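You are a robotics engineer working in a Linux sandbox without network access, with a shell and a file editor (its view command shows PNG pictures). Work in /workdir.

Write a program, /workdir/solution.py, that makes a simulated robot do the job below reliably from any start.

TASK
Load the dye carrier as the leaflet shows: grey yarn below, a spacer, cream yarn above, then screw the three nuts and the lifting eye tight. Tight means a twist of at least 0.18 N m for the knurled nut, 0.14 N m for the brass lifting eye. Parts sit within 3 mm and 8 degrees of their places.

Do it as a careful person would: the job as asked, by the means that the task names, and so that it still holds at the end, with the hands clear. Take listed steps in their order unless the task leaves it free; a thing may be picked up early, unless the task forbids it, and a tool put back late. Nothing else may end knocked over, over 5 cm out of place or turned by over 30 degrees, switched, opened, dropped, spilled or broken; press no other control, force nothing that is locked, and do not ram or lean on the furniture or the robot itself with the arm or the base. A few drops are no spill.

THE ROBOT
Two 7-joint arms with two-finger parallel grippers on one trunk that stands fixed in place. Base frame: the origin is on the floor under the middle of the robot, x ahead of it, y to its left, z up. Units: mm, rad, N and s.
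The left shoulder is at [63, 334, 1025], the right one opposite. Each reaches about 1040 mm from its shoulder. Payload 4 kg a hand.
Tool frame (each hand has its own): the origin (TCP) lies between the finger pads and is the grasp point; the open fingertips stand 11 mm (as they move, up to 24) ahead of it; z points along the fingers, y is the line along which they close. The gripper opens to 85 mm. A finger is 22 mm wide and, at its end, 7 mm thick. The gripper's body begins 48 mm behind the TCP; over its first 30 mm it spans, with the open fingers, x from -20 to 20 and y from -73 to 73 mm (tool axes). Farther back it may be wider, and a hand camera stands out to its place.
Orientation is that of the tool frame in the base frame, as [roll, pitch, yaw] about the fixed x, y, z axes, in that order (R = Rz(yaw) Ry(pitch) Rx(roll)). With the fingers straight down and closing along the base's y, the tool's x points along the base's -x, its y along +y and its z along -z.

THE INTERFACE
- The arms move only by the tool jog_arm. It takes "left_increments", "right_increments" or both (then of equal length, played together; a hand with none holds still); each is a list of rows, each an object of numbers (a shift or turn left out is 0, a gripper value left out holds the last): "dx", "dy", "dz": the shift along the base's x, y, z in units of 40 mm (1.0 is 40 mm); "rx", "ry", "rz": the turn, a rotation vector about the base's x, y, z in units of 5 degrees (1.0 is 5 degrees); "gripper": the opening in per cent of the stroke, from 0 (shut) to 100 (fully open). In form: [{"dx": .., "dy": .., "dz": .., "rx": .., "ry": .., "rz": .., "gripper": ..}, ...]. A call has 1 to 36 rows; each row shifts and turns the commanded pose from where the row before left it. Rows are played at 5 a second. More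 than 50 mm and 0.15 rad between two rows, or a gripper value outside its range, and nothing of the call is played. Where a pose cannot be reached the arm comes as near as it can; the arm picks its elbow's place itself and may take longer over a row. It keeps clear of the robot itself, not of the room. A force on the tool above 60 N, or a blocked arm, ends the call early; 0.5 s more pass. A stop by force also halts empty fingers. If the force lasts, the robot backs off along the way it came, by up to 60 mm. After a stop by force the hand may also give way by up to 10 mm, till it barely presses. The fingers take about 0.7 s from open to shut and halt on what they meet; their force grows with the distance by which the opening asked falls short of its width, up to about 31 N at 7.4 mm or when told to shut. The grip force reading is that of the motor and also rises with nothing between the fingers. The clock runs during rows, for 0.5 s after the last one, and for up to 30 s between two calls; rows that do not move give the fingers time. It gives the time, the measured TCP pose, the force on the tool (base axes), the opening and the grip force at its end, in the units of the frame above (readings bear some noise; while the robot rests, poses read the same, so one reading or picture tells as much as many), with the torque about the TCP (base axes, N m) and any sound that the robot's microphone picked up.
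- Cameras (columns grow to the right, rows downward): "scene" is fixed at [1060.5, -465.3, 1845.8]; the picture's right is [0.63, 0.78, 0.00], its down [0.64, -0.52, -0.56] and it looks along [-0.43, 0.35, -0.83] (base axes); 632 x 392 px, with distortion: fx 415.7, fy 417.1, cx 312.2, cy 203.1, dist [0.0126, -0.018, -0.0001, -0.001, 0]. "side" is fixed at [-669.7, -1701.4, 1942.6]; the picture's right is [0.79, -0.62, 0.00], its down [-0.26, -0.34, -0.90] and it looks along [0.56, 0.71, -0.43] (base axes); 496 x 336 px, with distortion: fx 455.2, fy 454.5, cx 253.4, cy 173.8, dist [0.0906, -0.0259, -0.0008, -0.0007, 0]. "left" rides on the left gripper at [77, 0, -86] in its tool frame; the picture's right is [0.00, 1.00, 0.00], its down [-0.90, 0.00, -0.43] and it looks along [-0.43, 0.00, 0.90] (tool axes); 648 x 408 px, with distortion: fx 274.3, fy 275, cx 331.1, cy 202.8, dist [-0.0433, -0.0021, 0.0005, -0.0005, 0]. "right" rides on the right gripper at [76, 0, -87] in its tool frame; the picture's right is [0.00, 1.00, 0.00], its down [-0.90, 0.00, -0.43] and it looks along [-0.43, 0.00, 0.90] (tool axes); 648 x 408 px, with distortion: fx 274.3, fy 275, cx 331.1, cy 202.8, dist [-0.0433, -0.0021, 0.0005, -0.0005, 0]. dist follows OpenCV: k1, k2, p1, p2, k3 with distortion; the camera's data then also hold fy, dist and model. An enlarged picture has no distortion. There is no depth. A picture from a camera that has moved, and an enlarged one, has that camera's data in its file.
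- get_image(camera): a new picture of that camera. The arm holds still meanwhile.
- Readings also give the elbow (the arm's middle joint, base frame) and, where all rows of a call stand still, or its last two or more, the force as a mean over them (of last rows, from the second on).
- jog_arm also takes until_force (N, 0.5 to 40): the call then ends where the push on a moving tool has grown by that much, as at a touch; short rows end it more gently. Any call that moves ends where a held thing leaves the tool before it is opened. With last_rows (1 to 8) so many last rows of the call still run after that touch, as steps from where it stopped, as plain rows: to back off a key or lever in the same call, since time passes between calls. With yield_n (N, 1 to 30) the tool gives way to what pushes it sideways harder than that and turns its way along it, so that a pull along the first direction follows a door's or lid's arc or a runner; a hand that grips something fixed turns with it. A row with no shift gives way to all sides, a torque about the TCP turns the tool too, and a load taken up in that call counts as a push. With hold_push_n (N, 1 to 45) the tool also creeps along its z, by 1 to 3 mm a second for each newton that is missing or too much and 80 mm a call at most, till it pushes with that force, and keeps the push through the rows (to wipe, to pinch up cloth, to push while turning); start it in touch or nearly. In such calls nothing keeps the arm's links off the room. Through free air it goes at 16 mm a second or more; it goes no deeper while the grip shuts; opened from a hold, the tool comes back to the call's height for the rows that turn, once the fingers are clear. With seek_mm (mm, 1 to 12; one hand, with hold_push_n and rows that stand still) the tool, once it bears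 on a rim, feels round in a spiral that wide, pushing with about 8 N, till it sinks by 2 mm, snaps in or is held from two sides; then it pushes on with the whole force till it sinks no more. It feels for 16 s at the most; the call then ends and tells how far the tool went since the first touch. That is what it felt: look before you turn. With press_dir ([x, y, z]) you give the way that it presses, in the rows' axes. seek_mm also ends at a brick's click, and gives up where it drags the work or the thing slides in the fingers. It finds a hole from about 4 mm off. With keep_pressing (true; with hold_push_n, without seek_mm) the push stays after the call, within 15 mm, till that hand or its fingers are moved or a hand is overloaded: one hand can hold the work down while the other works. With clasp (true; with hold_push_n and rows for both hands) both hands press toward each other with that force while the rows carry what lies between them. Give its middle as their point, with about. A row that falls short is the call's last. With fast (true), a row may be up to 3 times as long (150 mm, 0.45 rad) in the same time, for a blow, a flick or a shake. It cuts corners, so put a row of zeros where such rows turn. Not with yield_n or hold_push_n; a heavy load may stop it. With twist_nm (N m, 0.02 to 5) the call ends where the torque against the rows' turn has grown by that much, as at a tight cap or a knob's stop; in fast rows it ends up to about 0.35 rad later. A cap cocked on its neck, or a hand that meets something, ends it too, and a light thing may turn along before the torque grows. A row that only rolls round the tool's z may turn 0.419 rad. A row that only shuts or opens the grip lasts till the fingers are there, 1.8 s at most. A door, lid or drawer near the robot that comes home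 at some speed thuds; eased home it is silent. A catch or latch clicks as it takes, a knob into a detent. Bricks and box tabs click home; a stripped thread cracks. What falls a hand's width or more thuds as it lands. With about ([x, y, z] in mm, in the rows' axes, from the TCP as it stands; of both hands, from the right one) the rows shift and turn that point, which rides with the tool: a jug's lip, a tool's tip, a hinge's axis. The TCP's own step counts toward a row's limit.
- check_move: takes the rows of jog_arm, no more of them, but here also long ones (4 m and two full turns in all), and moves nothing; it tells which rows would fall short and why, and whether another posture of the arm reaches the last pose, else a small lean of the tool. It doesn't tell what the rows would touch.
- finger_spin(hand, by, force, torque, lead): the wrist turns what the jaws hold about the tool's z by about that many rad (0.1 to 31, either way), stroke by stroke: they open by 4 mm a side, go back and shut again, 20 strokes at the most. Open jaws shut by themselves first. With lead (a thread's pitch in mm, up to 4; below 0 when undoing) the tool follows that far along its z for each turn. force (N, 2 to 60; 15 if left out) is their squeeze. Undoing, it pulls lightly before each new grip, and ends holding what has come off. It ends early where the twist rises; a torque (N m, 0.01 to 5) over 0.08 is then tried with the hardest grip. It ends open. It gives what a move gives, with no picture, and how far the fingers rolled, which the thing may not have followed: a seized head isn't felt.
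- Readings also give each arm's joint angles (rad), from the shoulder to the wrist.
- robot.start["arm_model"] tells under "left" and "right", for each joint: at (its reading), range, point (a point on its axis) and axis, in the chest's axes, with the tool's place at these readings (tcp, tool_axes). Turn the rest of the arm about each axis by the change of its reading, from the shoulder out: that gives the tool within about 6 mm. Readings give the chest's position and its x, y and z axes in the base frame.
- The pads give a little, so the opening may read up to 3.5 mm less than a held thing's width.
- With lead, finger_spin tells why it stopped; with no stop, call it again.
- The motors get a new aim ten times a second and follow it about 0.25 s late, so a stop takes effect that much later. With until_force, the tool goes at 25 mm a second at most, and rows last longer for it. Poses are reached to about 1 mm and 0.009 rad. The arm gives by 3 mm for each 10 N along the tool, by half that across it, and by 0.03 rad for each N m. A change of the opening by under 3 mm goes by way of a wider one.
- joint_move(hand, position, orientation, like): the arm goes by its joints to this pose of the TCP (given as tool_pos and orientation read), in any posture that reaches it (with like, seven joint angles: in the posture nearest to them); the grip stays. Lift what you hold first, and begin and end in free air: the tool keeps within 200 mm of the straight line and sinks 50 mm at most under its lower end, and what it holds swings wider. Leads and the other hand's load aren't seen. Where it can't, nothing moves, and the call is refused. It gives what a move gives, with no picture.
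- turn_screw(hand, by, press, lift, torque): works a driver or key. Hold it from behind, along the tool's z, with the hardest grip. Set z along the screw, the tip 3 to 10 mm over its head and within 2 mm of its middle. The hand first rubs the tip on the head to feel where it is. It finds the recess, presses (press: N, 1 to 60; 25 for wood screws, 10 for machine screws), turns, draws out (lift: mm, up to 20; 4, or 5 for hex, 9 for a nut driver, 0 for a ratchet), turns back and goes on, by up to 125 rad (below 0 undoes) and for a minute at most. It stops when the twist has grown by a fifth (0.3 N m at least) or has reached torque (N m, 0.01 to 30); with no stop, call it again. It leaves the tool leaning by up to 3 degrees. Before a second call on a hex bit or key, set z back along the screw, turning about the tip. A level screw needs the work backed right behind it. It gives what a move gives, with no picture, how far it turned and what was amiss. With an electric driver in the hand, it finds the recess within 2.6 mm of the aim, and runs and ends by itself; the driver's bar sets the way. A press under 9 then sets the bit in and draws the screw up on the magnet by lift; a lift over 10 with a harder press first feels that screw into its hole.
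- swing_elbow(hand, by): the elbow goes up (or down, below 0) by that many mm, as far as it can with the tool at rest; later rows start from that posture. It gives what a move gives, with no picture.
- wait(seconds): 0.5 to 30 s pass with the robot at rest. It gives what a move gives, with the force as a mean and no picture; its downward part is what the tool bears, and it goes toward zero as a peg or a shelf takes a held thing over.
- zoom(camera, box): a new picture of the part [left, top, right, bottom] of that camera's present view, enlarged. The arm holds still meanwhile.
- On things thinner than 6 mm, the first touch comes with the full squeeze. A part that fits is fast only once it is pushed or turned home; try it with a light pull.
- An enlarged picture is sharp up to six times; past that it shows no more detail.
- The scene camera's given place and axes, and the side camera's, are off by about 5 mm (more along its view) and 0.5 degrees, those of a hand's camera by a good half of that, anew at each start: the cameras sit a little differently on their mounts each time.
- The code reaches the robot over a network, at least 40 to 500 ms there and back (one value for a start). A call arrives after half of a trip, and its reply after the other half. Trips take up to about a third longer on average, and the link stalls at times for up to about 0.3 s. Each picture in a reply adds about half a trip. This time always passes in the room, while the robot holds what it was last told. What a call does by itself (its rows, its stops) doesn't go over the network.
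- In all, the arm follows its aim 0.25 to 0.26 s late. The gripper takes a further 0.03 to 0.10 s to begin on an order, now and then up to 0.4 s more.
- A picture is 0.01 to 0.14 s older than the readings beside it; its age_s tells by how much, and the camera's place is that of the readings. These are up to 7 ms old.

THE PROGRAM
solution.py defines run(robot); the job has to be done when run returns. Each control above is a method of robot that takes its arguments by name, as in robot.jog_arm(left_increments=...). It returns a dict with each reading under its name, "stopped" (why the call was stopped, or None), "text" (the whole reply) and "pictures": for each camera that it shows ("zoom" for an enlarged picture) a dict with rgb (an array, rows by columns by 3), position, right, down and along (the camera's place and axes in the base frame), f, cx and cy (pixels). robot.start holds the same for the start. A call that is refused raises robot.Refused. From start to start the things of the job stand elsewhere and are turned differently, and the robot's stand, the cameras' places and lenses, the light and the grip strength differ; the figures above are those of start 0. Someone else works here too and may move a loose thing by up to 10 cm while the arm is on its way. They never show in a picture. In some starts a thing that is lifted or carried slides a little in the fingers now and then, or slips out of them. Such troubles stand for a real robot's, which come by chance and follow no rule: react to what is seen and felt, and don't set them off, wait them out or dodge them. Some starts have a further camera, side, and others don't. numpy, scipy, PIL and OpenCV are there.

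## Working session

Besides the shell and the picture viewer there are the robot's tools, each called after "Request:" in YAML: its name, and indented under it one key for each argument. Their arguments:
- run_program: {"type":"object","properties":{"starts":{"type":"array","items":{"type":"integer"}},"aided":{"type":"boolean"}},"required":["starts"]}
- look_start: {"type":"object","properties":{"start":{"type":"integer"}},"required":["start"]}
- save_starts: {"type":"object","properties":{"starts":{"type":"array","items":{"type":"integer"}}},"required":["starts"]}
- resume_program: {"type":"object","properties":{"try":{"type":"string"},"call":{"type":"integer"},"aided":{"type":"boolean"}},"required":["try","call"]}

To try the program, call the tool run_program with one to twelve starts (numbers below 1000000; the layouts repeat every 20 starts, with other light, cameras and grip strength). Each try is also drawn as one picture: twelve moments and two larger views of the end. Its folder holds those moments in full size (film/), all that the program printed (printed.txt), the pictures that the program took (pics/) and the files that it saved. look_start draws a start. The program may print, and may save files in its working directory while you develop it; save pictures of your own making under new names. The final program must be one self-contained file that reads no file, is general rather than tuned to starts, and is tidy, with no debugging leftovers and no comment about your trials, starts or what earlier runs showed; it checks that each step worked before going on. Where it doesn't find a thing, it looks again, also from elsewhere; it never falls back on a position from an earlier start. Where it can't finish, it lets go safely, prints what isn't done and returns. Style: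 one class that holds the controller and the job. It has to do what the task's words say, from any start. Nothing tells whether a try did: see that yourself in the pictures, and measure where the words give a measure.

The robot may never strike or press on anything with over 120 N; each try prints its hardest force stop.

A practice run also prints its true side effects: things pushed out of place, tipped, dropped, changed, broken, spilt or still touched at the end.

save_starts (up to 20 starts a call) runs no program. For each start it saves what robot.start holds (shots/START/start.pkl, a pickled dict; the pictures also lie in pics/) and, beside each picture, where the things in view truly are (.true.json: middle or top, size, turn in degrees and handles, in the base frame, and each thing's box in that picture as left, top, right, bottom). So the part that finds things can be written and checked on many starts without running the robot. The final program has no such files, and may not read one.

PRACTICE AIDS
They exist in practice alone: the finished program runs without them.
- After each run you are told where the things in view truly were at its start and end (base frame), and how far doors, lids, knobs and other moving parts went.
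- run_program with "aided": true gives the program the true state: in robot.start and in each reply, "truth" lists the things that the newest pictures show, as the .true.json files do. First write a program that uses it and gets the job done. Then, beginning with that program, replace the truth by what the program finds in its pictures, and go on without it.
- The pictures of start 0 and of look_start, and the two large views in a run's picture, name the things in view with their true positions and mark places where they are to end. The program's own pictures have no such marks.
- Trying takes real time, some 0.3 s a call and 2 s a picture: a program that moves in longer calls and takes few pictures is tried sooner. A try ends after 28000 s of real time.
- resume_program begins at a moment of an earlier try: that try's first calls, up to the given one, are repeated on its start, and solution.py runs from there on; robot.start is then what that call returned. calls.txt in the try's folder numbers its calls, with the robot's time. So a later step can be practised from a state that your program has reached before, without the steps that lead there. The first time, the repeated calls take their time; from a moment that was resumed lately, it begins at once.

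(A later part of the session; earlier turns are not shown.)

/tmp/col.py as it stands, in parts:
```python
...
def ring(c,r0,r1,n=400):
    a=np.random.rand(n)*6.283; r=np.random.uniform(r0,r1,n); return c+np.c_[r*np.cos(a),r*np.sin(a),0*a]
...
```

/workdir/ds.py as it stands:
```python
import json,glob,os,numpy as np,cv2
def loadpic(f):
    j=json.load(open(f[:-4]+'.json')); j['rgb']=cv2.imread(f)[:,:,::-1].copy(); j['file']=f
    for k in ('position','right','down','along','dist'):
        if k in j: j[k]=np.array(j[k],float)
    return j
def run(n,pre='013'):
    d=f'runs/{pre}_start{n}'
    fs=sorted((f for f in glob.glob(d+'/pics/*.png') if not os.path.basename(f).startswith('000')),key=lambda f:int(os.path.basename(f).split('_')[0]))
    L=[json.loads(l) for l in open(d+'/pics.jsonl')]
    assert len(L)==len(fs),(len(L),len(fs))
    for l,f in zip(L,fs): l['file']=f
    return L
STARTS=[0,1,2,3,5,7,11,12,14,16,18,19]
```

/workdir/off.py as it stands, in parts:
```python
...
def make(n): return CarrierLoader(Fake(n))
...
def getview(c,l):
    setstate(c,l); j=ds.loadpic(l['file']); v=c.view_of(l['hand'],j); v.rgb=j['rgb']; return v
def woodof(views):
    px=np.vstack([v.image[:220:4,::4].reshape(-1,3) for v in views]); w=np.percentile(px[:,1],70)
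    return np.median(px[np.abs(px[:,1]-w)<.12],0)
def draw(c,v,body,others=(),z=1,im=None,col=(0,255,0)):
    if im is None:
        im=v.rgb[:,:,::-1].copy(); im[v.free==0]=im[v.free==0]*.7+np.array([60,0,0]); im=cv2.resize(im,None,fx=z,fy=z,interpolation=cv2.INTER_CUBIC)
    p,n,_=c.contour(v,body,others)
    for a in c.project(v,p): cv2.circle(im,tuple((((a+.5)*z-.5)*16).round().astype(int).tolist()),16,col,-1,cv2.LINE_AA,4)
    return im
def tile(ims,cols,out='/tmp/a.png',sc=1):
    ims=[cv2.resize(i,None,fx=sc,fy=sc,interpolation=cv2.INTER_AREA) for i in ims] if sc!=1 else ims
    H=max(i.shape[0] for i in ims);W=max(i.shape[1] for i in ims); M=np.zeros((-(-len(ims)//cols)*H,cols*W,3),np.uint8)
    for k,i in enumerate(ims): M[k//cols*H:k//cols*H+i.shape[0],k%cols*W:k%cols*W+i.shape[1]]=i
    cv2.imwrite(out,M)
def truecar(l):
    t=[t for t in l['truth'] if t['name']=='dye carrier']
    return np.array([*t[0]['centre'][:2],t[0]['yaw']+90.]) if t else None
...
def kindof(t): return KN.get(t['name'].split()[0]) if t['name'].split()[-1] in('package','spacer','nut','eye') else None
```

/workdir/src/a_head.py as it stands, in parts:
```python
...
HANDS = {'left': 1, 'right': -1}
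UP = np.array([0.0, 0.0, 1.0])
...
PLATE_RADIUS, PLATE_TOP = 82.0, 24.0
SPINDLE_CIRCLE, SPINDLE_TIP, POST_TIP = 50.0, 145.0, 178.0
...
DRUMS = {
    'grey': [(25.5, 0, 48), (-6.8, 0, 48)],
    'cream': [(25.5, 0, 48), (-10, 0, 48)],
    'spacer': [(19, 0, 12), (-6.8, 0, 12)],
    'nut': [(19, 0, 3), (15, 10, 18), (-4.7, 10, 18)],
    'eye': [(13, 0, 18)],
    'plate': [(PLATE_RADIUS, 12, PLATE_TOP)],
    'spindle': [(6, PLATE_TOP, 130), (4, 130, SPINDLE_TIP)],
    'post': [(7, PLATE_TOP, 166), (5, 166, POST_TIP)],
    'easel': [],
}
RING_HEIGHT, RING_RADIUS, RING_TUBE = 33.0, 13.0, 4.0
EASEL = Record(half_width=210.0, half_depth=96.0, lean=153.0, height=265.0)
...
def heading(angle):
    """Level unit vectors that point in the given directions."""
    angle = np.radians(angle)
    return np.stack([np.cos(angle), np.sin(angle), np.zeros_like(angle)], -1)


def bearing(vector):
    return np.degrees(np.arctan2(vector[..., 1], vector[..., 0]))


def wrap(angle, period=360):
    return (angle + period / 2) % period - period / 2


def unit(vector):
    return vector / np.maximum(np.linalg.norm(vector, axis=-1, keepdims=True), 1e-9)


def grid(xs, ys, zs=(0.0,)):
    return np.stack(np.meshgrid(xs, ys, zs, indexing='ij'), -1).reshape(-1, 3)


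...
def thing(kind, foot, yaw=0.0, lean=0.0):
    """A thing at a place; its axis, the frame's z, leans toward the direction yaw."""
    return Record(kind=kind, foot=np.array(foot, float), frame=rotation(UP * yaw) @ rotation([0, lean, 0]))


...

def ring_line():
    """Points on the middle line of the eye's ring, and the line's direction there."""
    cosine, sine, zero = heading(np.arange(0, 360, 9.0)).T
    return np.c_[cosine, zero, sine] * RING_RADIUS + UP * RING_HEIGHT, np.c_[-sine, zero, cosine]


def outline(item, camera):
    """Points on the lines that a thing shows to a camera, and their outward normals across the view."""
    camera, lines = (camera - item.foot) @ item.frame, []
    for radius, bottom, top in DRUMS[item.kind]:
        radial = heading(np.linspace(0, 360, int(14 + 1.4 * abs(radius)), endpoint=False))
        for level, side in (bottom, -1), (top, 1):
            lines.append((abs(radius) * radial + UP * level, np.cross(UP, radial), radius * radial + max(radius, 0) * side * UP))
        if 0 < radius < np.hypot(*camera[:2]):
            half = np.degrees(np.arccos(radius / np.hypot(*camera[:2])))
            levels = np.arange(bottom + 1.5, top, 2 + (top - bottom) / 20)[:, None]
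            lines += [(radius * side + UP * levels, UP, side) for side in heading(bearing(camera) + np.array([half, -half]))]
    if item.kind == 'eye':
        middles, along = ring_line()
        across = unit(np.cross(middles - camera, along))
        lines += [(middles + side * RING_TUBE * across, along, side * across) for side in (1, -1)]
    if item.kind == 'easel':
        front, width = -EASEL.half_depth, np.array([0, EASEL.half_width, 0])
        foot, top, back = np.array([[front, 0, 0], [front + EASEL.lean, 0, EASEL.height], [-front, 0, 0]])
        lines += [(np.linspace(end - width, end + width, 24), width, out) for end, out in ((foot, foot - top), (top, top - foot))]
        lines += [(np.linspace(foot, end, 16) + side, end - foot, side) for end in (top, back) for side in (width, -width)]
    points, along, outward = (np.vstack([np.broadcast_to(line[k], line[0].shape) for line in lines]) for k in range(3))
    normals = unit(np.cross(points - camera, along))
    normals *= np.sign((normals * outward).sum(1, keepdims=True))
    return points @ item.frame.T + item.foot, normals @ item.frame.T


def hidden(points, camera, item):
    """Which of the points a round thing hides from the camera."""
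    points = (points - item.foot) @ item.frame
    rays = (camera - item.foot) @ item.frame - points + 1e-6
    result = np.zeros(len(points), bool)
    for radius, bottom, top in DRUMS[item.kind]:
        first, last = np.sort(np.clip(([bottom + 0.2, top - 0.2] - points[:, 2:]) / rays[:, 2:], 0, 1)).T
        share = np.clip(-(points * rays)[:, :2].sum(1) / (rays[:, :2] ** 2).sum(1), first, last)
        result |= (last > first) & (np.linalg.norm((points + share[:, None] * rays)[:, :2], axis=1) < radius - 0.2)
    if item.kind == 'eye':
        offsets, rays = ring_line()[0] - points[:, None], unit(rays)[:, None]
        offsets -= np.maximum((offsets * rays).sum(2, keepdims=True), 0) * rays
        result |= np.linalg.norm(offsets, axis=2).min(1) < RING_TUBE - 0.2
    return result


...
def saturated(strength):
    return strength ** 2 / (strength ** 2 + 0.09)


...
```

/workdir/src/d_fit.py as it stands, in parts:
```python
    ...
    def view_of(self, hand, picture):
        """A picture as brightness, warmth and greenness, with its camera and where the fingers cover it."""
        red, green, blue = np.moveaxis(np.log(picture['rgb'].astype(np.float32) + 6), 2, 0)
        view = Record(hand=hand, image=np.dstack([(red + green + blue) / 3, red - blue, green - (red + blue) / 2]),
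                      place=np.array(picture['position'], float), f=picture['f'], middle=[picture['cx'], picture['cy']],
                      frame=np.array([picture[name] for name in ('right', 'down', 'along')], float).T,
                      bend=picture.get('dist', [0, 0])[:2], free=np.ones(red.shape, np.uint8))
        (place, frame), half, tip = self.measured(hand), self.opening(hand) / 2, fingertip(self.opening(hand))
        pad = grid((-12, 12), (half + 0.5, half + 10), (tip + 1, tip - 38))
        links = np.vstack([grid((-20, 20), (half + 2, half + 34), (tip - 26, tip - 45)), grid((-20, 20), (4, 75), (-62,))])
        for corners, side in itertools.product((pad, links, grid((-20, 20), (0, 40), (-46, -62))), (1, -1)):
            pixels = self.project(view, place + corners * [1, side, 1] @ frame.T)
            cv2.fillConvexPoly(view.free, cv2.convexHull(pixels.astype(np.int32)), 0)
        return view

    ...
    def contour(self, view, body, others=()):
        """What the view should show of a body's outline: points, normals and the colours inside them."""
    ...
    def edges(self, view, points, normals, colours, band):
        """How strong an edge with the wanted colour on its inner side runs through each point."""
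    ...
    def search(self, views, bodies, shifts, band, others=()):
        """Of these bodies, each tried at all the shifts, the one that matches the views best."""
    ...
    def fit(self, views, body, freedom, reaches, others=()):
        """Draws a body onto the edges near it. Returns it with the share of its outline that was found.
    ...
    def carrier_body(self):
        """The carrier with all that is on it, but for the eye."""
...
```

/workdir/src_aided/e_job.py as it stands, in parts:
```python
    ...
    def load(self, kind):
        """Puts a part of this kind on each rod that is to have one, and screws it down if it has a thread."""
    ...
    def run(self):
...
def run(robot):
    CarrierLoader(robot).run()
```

View /tmp/a.png

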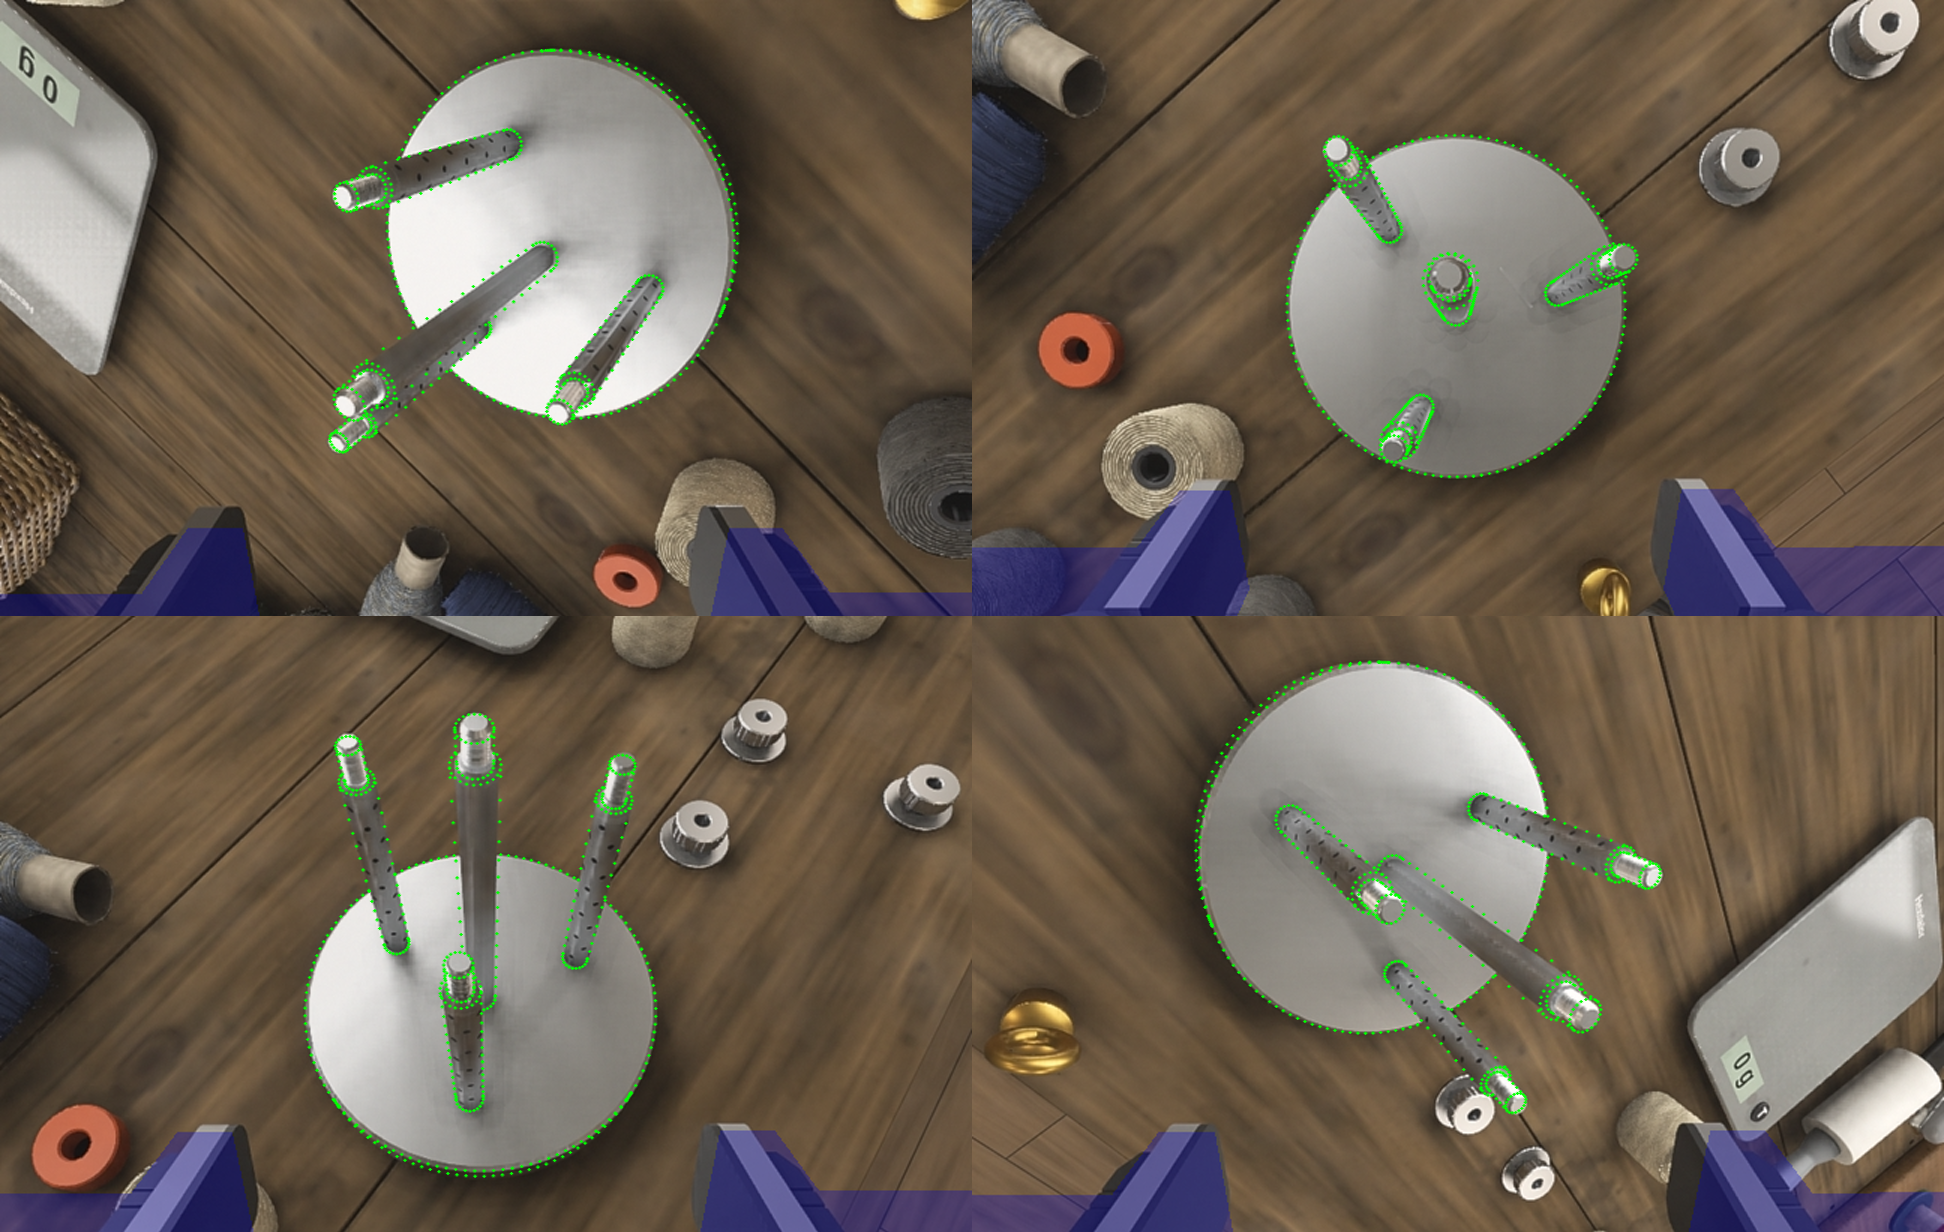

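```bash
cd /workdir; cat >> off.py <<'E'
def gaps(c,v,body,reach,others=(),band=None):
    P,N,C=c.contour(v,body,others); steps=np.linspace(-reach,reach,41)
    S=c.edges(v,P+steps[:,None,None]*N,N,C,band or .3)
    k=S.argmax(0); return P,N,steps[k],saturated(S.max(0))
def label(P,body):
    out=[]
    for p,in zip(P):
        best=None
        for it in body:
            q=(p-it.foot)@it.frame; r=np.hypot(*q[:2]); rad=it.frame@unit(q*[1,1,0])
            for d,(R,b,t) in enumerate(DRUMS[it.kind]):
                if abs(r-abs(R))<.01 and b-.01<q[2]<t+.01: best=((it.kind,d,'bot' if q[2]<b+.01 else 'top' if q[2]>t-.01 else 'side'),rad,it.frame[:,2])
        out.append(best or (('other',0,''),np.zeros(3),UP))
    return out
def collect(acc,c,v,body,reach,others=()):
    P,N,g,w=gaps(c,v,body,reach,others)
    for (k,rad,up),n,gg,ww in zip(label(P,body),N,g,w): acc.setdefault(k,[]).append((n@rad,n@up,gg,ww))
def report(acc,reach):
    for k in sorted(acc):
        a=np.array(acc[k]); A=a[:,:2] if k[0]!='other' else np.c_[np.ones(len(a)),np.zeros(len(a))]; w=a[:,3]
        for _ in range(20):
            x=np.linalg.solve(A.T*w@A+np.eye(2)*1,A.T*w@a[:,2]); w=a[:,3]/(1+((a[:,2]-A@x)/.4)**2)**2
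        print(k,len(a),'dr,dz',x,'trust %.2f inl %.2f'%(a[:,3].mean(),w.mean()),'hist',np.histogram(a[:,2],np.linspace(-reach,reach,13),weights=a[:,3])[0].astype(int))
E
cat > t_cal.py <<'E'
from off import *
import off
DRUMS.update(plate=[(82,16,24)],spindle=[(5.7,24,130),(3.8,130,145)],post=[(6,24,166),(4,166,178)])
exec(sys.argv[1] if len(sys.argv)>1 else '')
acc={};E=[];M={}
for n in ds.STARTS:
    L=ds.run(n); c=make(n)
    for h in HANDS:
        c.wood[h]=woodof([getview(c,l) for l in L[:8] if l['hand']==h])
        ls=[l for l in L if l['tag']=='calib' and l['hand']==h]; V=[getview(c,l) for l in ls]; T=truecar(ls[0]); c.carrier=T+[3,-2,3]; c.table=850
        b,s=c.fit(V,c.carrier_body(),np.diag([20,20,20,0,0,10,3,3,3,.4,.4,.4]),(10,7,4,3,2,1.5,1.5))
        E.append([*(b[0].foot-[*T[:2],850]),wrap(bearing(b[0].frame[:,0])-T[2]),s,*c.mount[h]])
        c.mount[h][:]=0; c.carrier=T
        b,s=c.fit(V,c.carrier_body(),np.diag([.1,.1,.001,0,0,1,3,3,3,.4,.4,.4]),(8,4,3,2,1.5,1.5))
        M[n,h]=(c.mount[h].copy(),c.wood[h])
        for v in V: collect(acc,c,v,b,3)
E=np.array(E); print('left',E[::2].mean(0),E[::2].std(0)); print('right',E[1::2].mean(0),E[1::2].std(0)); report(acc,3)
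pickle.dump(M,open('mounts.pkl','wb'))
E
python3 t_cal.py
```

```text
left [-0.28 -0.16 -2.47 -0.01  0.45  0.17  0.36  0.16 -0.02  0.02 -0.  ] [0.68 0.84 0.5  0.12 0.02 1.81 1.36 2.35 0.15 0.2  0.17]
right [-0.15 -0.25 -1.16  0.01  0.45  0.15 -0.39  1.82 -0.09 -0.05  0.03] [0.46 0.64 0.22 0.12 0.01 1.86 1.44 3.4  0.16 0.12 0.16]
('plate', 0, 'bot') 2858 dr,dz [0.3 3.3] trust 0.89 inl 0.44 hist [ 18  25  16  74 348 779 877 297  73  23   3   3]
('plate', 0, 'side') 432 dr,dz [0.41 0.  ] trust 0.89 inl 0.48 hist [  0   0   5  10   0  14 211 115  28   0   0   0]
('plate', 0, 'top') 11065 dr,dz [ 0.44 -2.67] trust 0.88 inl 0.38 hist [   5   70  496 1602 1824 2019 1725 1124  674  130   15   11]
('post', 0, 'bot') 858 dr,dz [-0.06 -0.05] trust 0.42 inl 0.15 hist [ 35  13  15  16  25  91 111  25   4   7   4   7]
('post', 0, 'side') 2905 dr,dz [-0.09  0.  ] trust 0.61 inl 0.23 hist [174  80  45  59 180 499 589  86  15  14   6  30]
('post', 0, 'top') 1750 dr,dz [-0.55  0.4 ] trust 0.77 inl 0.19 hist [ 88 115 115 160 235 239 230  57  26  25  21  35]
('post', 1, 'bot') 1024 dr,dz [1.41 0.38] trust 0.77 inl 0.18 hist [  3   5  18  55  50  83  70  99 112 139  72  75]
('post', 1, 'side') 960 dr,dz [0.21 0.  ] trust 0.84 inl 0.25 hist [  4   5   5  38  44 149 241 117  81  65  36  18]
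('post', 1, 'top') 1824 dr,dz [-0.09 -0.46] trust 0.77 inl 0.21 hist [  0   3  11 121 231 291 309 136  94  78  45  83]
('spindle', 0, 'bot') 3124 dr,dz [ 0.08 -0.27] trust 0.42 inl 0.11 hist [136  67  80 133 109 183 361 162  45  11   9  10]
('spindle', 0, 'side') 7994 dr,dz [0.16 0.  ] trust 0.58 inl 0.21 hist [ 312  157  180  211  245  812 1819  672  156   30   15   27]
('spindle', 0, 'top') 4408 dr,dz [-0.47  0.16] trust 0.73 inl 0.14 hist [181 212 322 450 390 460 460 245 159 120  74 150]
('spindle', 1, 'bot') 3037 dr,dz [0.69 0.74] trust 0.69 inl 0.12 hist [106  46  47  92 118 196 358 217 199 276 190 257]
('spindle', 1, 'side') 2824 dr,dz [0.44 0.  ] trust 0.84 inl 0.30 hist [ 30  23  53  91  89 248 829 571 211 170  42  18]
('spindle', 1, 'top') 5472 dr,dz [ 0.1  -0.47] trust 0.79 inl 0.26 hist [   4    3   36  283  521  972 1284  495  236  197  104  192]
```

```bash
cd /workdir; python3 t_cal.py "DRUMS.update(plate=[(82,19,21.5)],spindle=[(5.8,24,130),(4,130,144.5)],post=[(6,24,166),(4,166,177.5)])"; python3 - <<'E'
import ds,cv2,numpy as np
ims=[]
for n,i in((0,14),(7,14),(2,10)):
    L=ds.run(n); im=cv2.imread(L[i]['file']); ims.append(cv2.resize(im[20:400,180:470],None,fx=2.2,fy=2.2,interpolation=cv2.INTER_CUBIC))
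cv2.imwrite('/tmp/a.png',np.hstack(ims))
E
```

```text
left [-0.24 -0.19 -0.91 -0.01  0.48  0.21  0.4   0.36 -0.    0.01 -0.02] [0.66 0.85 0.45 0.08 0.02 1.78 1.3  2.37 0.15 0.19 0.14]
right [-0.14 -0.26  0.29  0.    0.47  0.14 -0.34  2.06 -0.07 -0.05  0.05] [0.45 0.65 0.25 0.13 0.02 1.86 1.39 3.37 0.14 0.12 0.17]
('plate', 0, 'bot') 3266 dr,dz [0.17 1.92] trust 0.89 inl 0.53 hist [  16   29   28   36  117  952 1472  200   33   14    3    2]
('plate', 0, 'side') 144 dr,dz [0.16 0.  ] trust 0.90 inl 0.55 hist [ 0  0  6  0  0 21 93  7  0  0  0  0]
('plate', 0, 'top') 11007 dr,dz [ 0.14 -0.36] trust 0.88 inl 0.42 hist [   3   26  117  494  825 2301 4818  891  152   25    6    5]
('post', 0, 'bot') 851 dr,dz [-0.1  -0.27] trust 0.42 inl 0.16 hist [ 35  14  14  16  18  99 113  23   3   7   4   6]
('post', 0, 'side') 2899 dr,dz [-0.12  0.  ] trust 0.61 inl 0.23 hist [187  74  44  60 176 536 582  52  16  13   3  30]
('post', 0, 'top') 1750 dr,dz [-0.62 -0.14] trust 0.78 inl 0.20 hist [ 60 122 106 187 270 235 205  60  31  22  19  35]
('post', 1, 'bot') 1026 dr,dz [ 1.31 -0.27] trust 0.77 inl 0.19 hist [  3   5  16  37  38  94  72  78 164 145  66  71]
('post', 1, 'side') 768 dr,dz [0.23 0.  ] trust 0.84 inl 0.27 hist [  4   3   3  29  32 100 220 104  59  55  23  11]
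('post', 1, 'top') 1824 dr,dz [-0.08 -0.71] trust 0.77 inl 0.21 hist [  0   2  13 152 251 279 277 130  95  80  35  90]
('spindle', 0, 'bot') 3275 dr,dz [ 0.03 -0.44] trust 0.42 inl 0.13 hist [151  75  78 135 107 215 424 130  27  10  10   9]
('spindle', 0, 'side') 7993 dr,dz [0.07 0.  ] trust 0.58 inl 0.23 hist [ 326  172  193  208  248 1019 1923  450   55   23    9   24]
('spindle', 0, 'top') 4566 dr,dz [-0.68 -0.01] trust 0.74 inl 0.14 hist [166 222 379 567 480 464 393 192 154 119  77 140]
('spindle', 1, 'bot') 3027 dr,dz [0.42 0.48] trust 0.70 inl 0.13 hist [104  60  40  73 113 213 413 239 214 265 151 232]
('spindle', 1, 'side') 2833 dr,dz [0.21 0.  ] trust 0.84 inl 0.32 hist [  30   41   53  109  125  421 1002  333  137  105   18   13]
('spindle', 1, 'top') 5472 dr,dz [-0.17 -0.49] trust 0.79 inl 0.26 hist [   1    6   51  412  856 1108  976  297  195  173   89  177]
```

View /tmp/a.png

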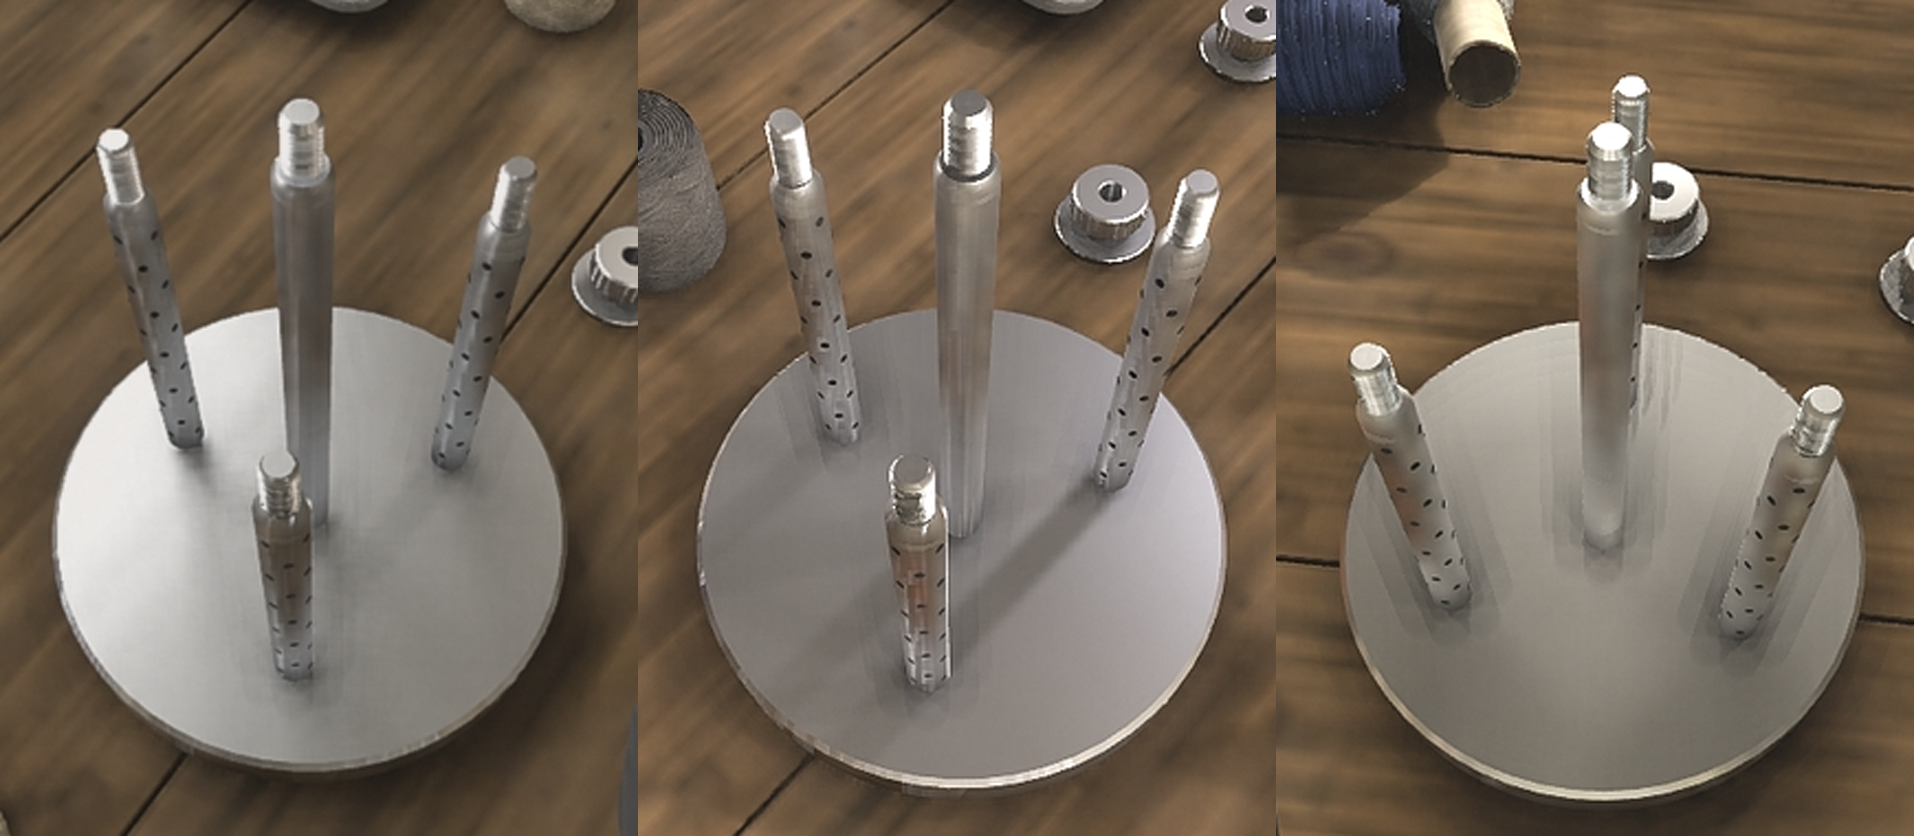

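```bash
cd /workdir; python3 - <<'E'
s=open('src/a_head.py').read()
s=s.replace("'plate': [(PLATE_RADIUS, 12, PLATE_TOP)]","'plate': [(PLATE_RADIUS, 20.6, 21.2)]").replace("[(6, PLATE_TOP, 130), (4, 130, SPINDLE_TIP)]","[(5.9, PLATE_TOP, 128), (4, 130, 144)]").replace("[(7, PLATE_TOP, 166), (5, 166, POST_TIP)]","[(6, PLATE_TOP, 164), (4.1, 166, 177)]")
open('src/a_head.py','w').write(s)
s=open('src/d_fit.py').read()
s=s.replace("grid((-12, 12), (half + 0.5, half + 10), (tip + 1, tip - 38))","grid((-12, 12), (half - 1, half + 10), (tip + 2, tip - 38))")
s=s.replace("grid((-20, 20), (half + 2, half + 34), (tip - 26, tip - 45))","grid((-20, 20), (half + 2, half + 34), (tip - 30, tip - 45))")
open('src/d_fit.py','w').write(s)
E
sed -i '/^DRUMS.update/d' t_cal.py; python3 t_cal.py | head -5
cat >> off.py <<'E'
def ready(n):
    c=make(n); M=pickle.load(open('mounts.pkl','rb'))
    for h in HANDS: c.mount[h],c.wood[h]=M[n,h]
    return c
def near(l,kind,p,lim=40):
    T=[t for t in l['truth'] if kindof(t)==kind and np.linalg.norm(t['centre']-p)<lim]
    return min(T,key=lambda t:np.linalg.norm(t['centre']-p)) if T else None
E
cat > t_sight.py <<'E'
from off import *
exec(sys.argv[1] if len(sys.argv)>1 else '')
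acc={};E={};ims={}
rng=np.random.default_rng(0)
for n in ds.STARTS:
    L=ds.run(n); c=ready(n)
    for l in L:
        if l['tag']!='sight': continue
        k=l['kind']; v=getview(c,l); t=near(l,k,np.array(l['foot'])+[0,0,20]); foot=np.array([*t['centre'][:2],850.]); t0=time.time()
        g=np.arange(-14,15,2.); st=foot+[*rng.uniform(-8,8,2),0]
        b=c.search([v],[[thing(k,st,y)] for y in (range(0,180,15) if k=='eye' else [0])],grid(g,g),1.5)
        b,s=c.fit([v],b,np.diag([5,5,0,0,0,10*(k=='eye')]),(4,2.5,1.5,1))
        E.setdefault(k,[]).append([*(b[0].foot-foot)[:2],wrap(bearing(b[0].frame[:,0])-t['yaw'],180)*(k=='eye'),s,time.time()-t0])
        collect(acc,c,v,b,2)
        if n in(0,7) and (k,n) not in ims: ims[k,n]=draw(c,v,b)[:,90:560]
for k,e in E.items(): e=np.array(e); print(k,'mean',e.mean(0),'std',e.std(0),'max',np.abs(e).max(0),'min share %.2f'%e[:,3].min())
report(acc,2); tile(list(ims.values()),5,sc=.85)
E
python3 t_sight.py
```

```text
left [-0.23 -0.21 -0.62  0.01  0.52  0.12  0.32  0.56 -0.01  0.03 -0.03] [0.64 0.85 0.42 0.08 0.02 1.76 1.28 2.4  0.16 0.19 0.15]
right [-0.11 -0.26  0.55 -0.02  0.5   0.14 -0.47  2.25 -0.09 -0.05  0.07] [0.46 0.65 0.26 0.13 0.02 1.84 1.37 3.35 0.15 0.12 0.18]
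('plate', 0, 'bot') 8654 dr,dz [0.07 0.08] trust 0.88 inl 0.46 hist [   9   37   63  345  532 1891 4194  476   55   20    3    4]
('plate', 0, 'top') 11009 dr,dz [ 0.06 -0.13] trust 0.88 inl 0.43 hist [   6   37  100  453  751 2623 4695  832  184   22    3    5]
('post', 0, 'bot') 848 dr,dz [-0.1 -0.3] trust 0.42 inl 0.17 hist [ 36  14  16  15  14 101 120  19   3   7   4   7]
grey mean [ 0.07 -0.2   0.    0.3   0.04] std [0.67 0.79 0.   0.04 0.  ] max [1.52 2.06 0.   0.42 0.04] min share 0.24
spacer mean [-0.27 -0.01  0.    0.5   0.04] std [0.61 0.77 0.   0.07 0.  ] max [1.61 1.56 0.   0.64 0.04] min share 0.34
cream mean [ 0.14 -0.17  0.    0.33  0.04] std [0.64 0.46 0.   0.03 0.  ] max [1.38 1.06 0.   0.43 0.05] min share 0.28
nut mean [-0.32 -0.23  0.    0.37  0.05] std [0.46 0.65 0.   0.04 0.01] max [1.43 1.4  0.   0.47 0.08] min share 0.32
eye mean [-0.25 -0.05  1.96  0.32  0.23] std [1.18 0.97 4.82 0.05 0.01] max [ 3.83  2.02 15.86  0.39  0.24] min share 0.19
('cream', 0, 'bot') 693 dr,dz [-0.22  2.26] trust 0.86 inl 0.51 hist [  5  14  50 146 153 123  89  12   0   0   0   0]
('cream', 0, 'side') 792 dr,dz [0.13 0.  ] trust 0.85 inl 0.66 hist [ 21   8   4   2   4  48 527  49   4   0   0   0]
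('cream', 0, 'top') 1764 dr,dz [-0.19 -2.83] trust 0.76 inl 0.32 hist [304 144 147 213 158 113  99  46  33  26  22  24]
('cream', 1, 'top') 1008 dr,dz [ 0.46 -0.39] trust 0.82 inl 0.43 hist [111  54  27 120 264 205  39   0   0   0   0   0]
('eye', 0, 'bot') 177 dr,dz [-0.41  0.03] trust 0.30 inl 0.07 hist [14  5  6  8  5  5  4  0  0  0  0  0]
('eye', 0, 'side') 144 dr,dz [-0.33  0.  ] trust 0.83 inl 0.33 hist [ 8  2  8 20 24 25 21  4  2  0  0  0]
('eye', 0, 'top') 326 dr,dz [-0.22 -0.55] trust 0.82 inl 0.40 hist [11  7  8 41 54 72 50 12  4  1  0  2]
('grey', 0, 'bot') 227 dr,dz [-0.46  0.63] trust 0.75 inl 0.37 hist [ 5  7  8 48 43 33 21  1  0  0  0  0]
('grey', 0, 'side') 264 dr,dz [0.08 0.  ] trust 0.73 inl 0.58 hist [ 11   5   0   2   0  17 155   0   0   0   0   0]
('grey', 0, 'top') 1764 dr,dz [-0.34 -2.12] trust 0.78 inl 0.37 hist [217 120 131 352 295 167  69   8   8   2   2   7]
('grey', 1, 'top') 828 dr,dz [-0.08 -0.27] trust 0.63 inl 0.37 hist [  3  13  21  38  47  72 279  21  11  11   3   0]
('nut', 0, 'bot') 784 dr,dz [-0.02  1.  ] trust 0.90 inl 0.77 hist [  0   0  13   5  92 365 226   0   0   0   0   0]
('nut', 0, 'side') 82 dr,dz [-0.04  0.  ] trust 0.88 inl 0.82 hist [ 0  0  0  0  0 30 41  0  0  0  0  0]
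('nut', 0, 'top') 1208 dr,dz [ 0.01 -1.59] trust 0.89 inl 0.78 hist [  0   0   0   0 136 337 381 194  19   0   0   0]
('nut', 1, 'bot') 686 dr,dz [-0.78 -1.16] trust 0.50 inl 0.28 hist [82 17 19 66 95 55  1  0  0  0  0  3]
('nut', 1, 'side') 246 dr,dz [-0.89  0.  ] trust 0.46 inl 0.22 hist [34  0 11 51  5  0  0  0  0  0  0 11]
('nut', 1, 'top') 1435 dr,dz [-0.98 -1.79] trust 0.75 inl 0.30 hist [283 271  52  86  94  52  46  38  29  38  22  61]
('nut', 2, 'top') 820 dr,dz [-0.34 -1.13] trust 0.74 inl 0.54 hist [  0   0   0   0   5 119 266 128  75   9   1   0]
('other', 0, '') 641 dr,dz [-0.27  0.  ] trust 0.74 inl 0.26 hist [ 42  27  37  78  67 104  67  13  10  10   6   9]
('spacer', 0, 'bot') 638 dr,dz [-0.21  0.43] trust 0.82 inl 0.50 hist [ 39  24  15  29 122 230  54   3   0   0   0   0]
('spacer', 0, 'side') 360 dr,dz [0.03 0.  ] trust 0.95 inl 0.73 hist [  0   5  12  11  20  45 244   0   0   0   0   0]
('spacer', 0, 'top') 1480 dr,dz [ 0.06 -1.18] trust 0.94 inl 0.59 hist [  0   2  72 149 278 395 319  56  19  23  20  54]
('spacer', 1, 'top') 851 dr,dz [-0.52 -0.9 ] trust 0.91 inl 0.51 hist [  0   0   3  98  52  51 214 189 135  22   2   2]
```

View /tmp/a.png

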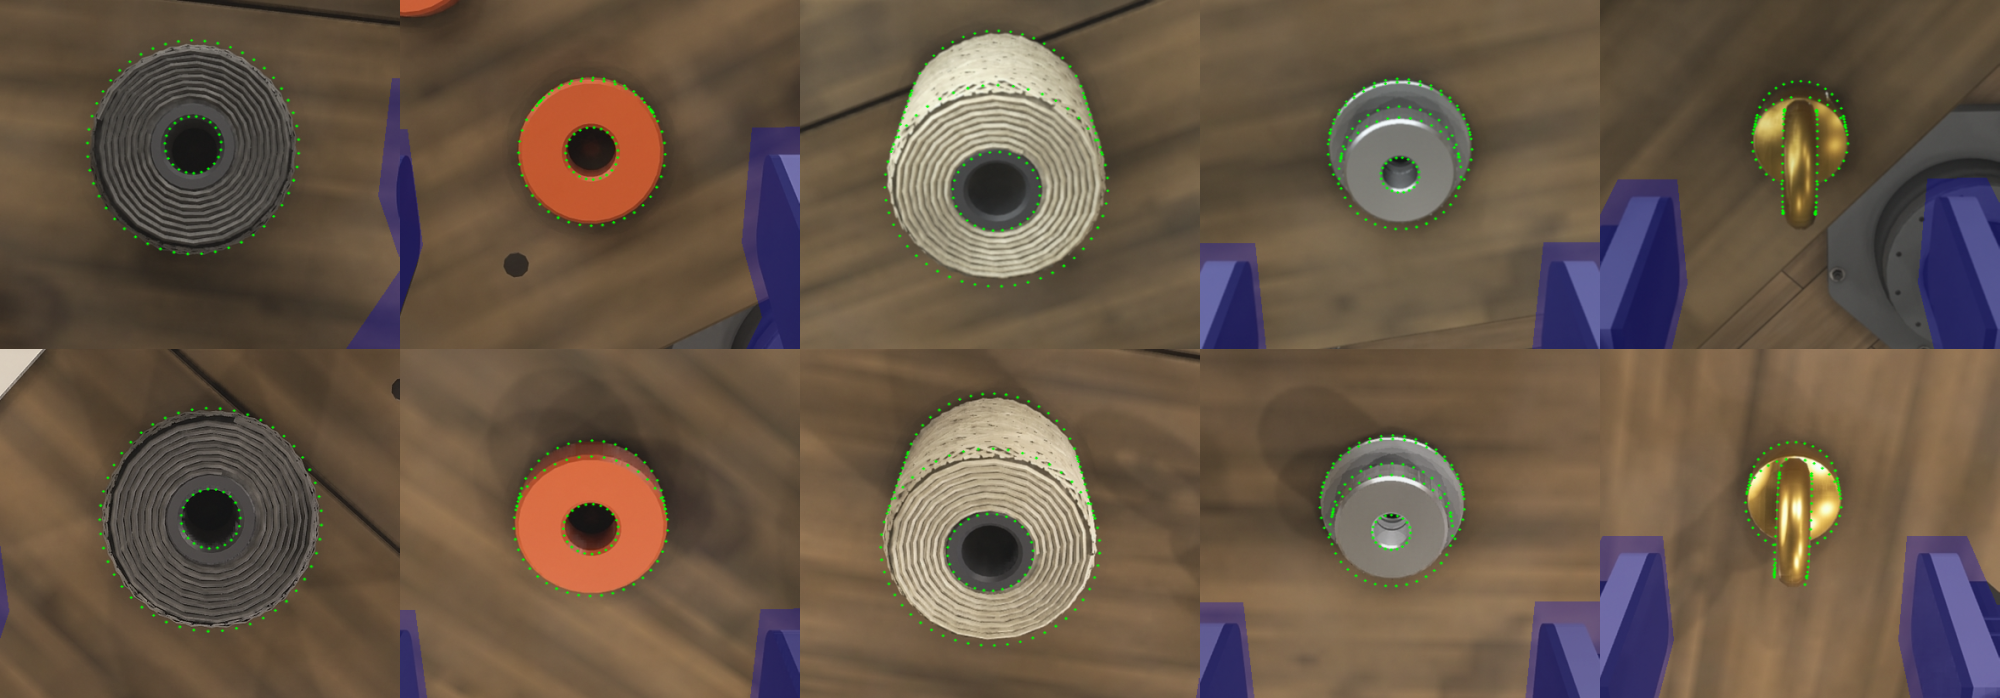

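```bash
cd /workdir; python3 - <<'E'
s=open('src/a_head.py').read()
a=s.index("    'grey': [(25.5, 0, 48)"); b=s.index("    'plate': [(")
s=s[:a]+"""    'grey': [(25.4, 2.5, 44.5), (-6.8, 0.5, 47.5)],
    'cream': [(25.4, 2.5, 44.5), (-9.6, 0.5, 47.5)],
    'spacer': [(19, 0.8, 11), (-7.3, 0.5, 11.3)],
    'nut': [(19, 1, 1.6), (13.7, 10, 16.7), (-5, 1, 17)],
    'eye': [(12.8, 0.5, 17.4)],
"""+s[b:]
a=s.index("def ring_line"); b=s.index("def outline")
s=s[:a]+'''def ring_line():
    """Points on the middle line of the eye's ring."""
    return RING_RADIUS * heading(np.arange(0, 360, 10.0))[:, [0, 2, 1]] + UP * RING_HEIGHT


'''+s[b:]
a=s.index("        middles, along = ring_line()"); b=s.index("    if item.kind == 'easel'")
s=s[:a]+'''        ray = unit(UP * RING_HEIGHT - camera)
        sides = Rotation.from_rotvec(np.arange(0, 360, 24.0)[:, None] * ray, degrees=True).apply(unit(np.cross(ray, [1, 2, 3])))
        lines += [(ring_line() + RING_TUBE * side, np.cross(ray, side), side) for side in sides]
'''+s[b:]
s=s.replace("ring_line()[0] - points","ring_line() - points").replace("33.0, 13.0, 4.0","33.0, 13.0, 3.8").replace("< RING_TUBE - 0.2","< RING_TUBE - 0.1")
open('src/a_head.py','w').write(s)
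E
python3 t_sight.py
```

```text
grey mean [-0.16 -0.17  0.    0.49  0.04] std [0.59 0.82 0.   0.07 0.  ] max [1.24 2.29 0.   0.61 0.05] min share 0.31
spacer mean [-0.44 -0.04  0.    0.54  0.04] std [0.58 0.75 0.   0.07 0.  ] max [1.76 1.49 0.   0.64 0.04] min share 0.38
cream mean [ 0.14 -0.17  0.    0.39  0.04] std [0.6  0.47 0.   0.04 0.  ] max [1.15 1.11 0.   0.47 0.05] min share 0.31
nut mean [-0.36 -0.21  0.    0.5   0.05] std [0.46 0.64 0.   0.03 0.01] max [1.42 1.42 0.   0.56 0.08] min share 0.45
eye mean [0.09 0.01 0.12 0.35 0.34] std [0.88 1.01 2.92 0.06 0.01] max [2.02 1.83 7.   0.4  0.35] min share 0.19
('cream', 0, 'bot') 695 dr,dz [0.01 1.14] trust 0.86 inl 0.57 hist [  0   0   0  16 111 237 198  27   5   0   0   0]
('cream', 0, 'side') 720 dr,dz [0.23 0.  ] trust 0.85 inl 0.65 hist [ 15  10   1   0   4   9 441 111  13   0   0   0]
('cream', 0, 'top') 1764 dr,dz [ 0.04 -0.18] trust 0.79 inl 0.29 hist [175  79  92 134 102 222 393  78  43  22  20  30]
('cream', 1, 'top') 972 dr,dz [0.86 0.08] trust 0.80 inl 0.47 hist [ 95  54  89 418 105  15   0   0   0   0   0   0]
('eye', 0, 'bot') 175 dr,dz [-0.74  0.06] trust 0.29 inl 0.07 hist [17  4  8  8  4  5  0  0  0  0  0  0]
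('eye', 0, 'side') 144 dr,dz [-0.32  0.  ] trust 0.81 inl 0.42 hist [ 9  1  4 18 29 41  9  0  3  0  0  0]
('eye', 0, 'top') 315 dr,dz [-0.09  0.19] trust 0.84 inl 0.50 hist [ 6  1  6 18 31 90 95  6  6  0  0  0]
('grey', 0, 'bot') 229 dr,dz [-0.05  0.34] trust 0.75 inl 0.51 hist [ 0  0  0  0 25 67 67  7  1  0  0  0]
('grey', 0, 'side') 240 dr,dz [0.2 0. ] trust 0.74 inl 0.53 hist [ 14   7   1   2   0   2 126  21   0   0   0   0]
('grey', 0, 'top') 1764 dr,dz [-0.07  0.21] trust 0.82 inl 0.39 hist [273 105  69  52  60 363 468  17  10   5   2  10]
('grey', 1, 'top') 828 dr,dz [-0.11 -0.38] trust 0.63 inl 0.39 hist [  0   0  34  90  20  16 320  15   7  17   2   0]
('nut', 0, 'bot') 1345 dr,dz [0.03 0.29] trust 0.88 inl 0.77 hist [  0   0   0  11   6 280 869  12   0   0   0   0]
('nut', 0, 'top') 1365 dr,dz [ 0.03 -0.28] trust 0.88 inl 0.76 hist [  0   0   1   3  15 306 844  24   0   0   0   0]
('nut', 1, 'bot') 657 dr,dz [-1.17  1.05] trust 0.61 inl 0.18 hist [82 54 58 28 20 13 22 42 36 36  0  1]
('nut', 1, 'side') 246 dr,dz [0.35 0.  ] trust 0.44 inl 0.22 hist [ 0  0  0  5 31  1 28 32  9  0  0  0]
('nut', 1, 'top') 1353 dr,dz [ 0.3  -0.57] trust 0.71 inl 0.32 hist [  0   0   0  76 163 111 266 128  44  45  42  80]
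('nut', 2, 'top') 861 dr,dz [-0.63 -0.26] trust 0.74 inl 0.54 hist [  0   0   0   0   0  26 120 256 232   0   1   1]
('other', 0, '') 1341 dr,dz [-0.23  0.  ] trust 0.72 inl 0.27 hist [ 93  63  63 104 113 245 138  43  22  25  17  31]
('spacer', 0, 'bot') 642 dr,dz [-0.05 -0.2 ] trust 0.83 inl 0.51 hist [ 45  24  17  30  29 126 253   8   0   0   0   0]
('spacer', 0, 'side') 288 dr,dz [0.09 0.  ] trust 0.95 inl 0.71 hist [  0   1   7  15   9  28 203   8   0   0   0   0]
('spacer', 0, 'top') 1480 dr,dz [ 0.12 -0.71] trust 0.94 inl 0.60 hist [  0   3  92  76  65 468 495  66  19  19  27  58]
('spacer', 1, 'top') 888 dr,dz [-1.  -0.7] trust 0.91 inl 0.52 hist [  0   0   0   0  83  52  51  80 257 238  36   6]
```

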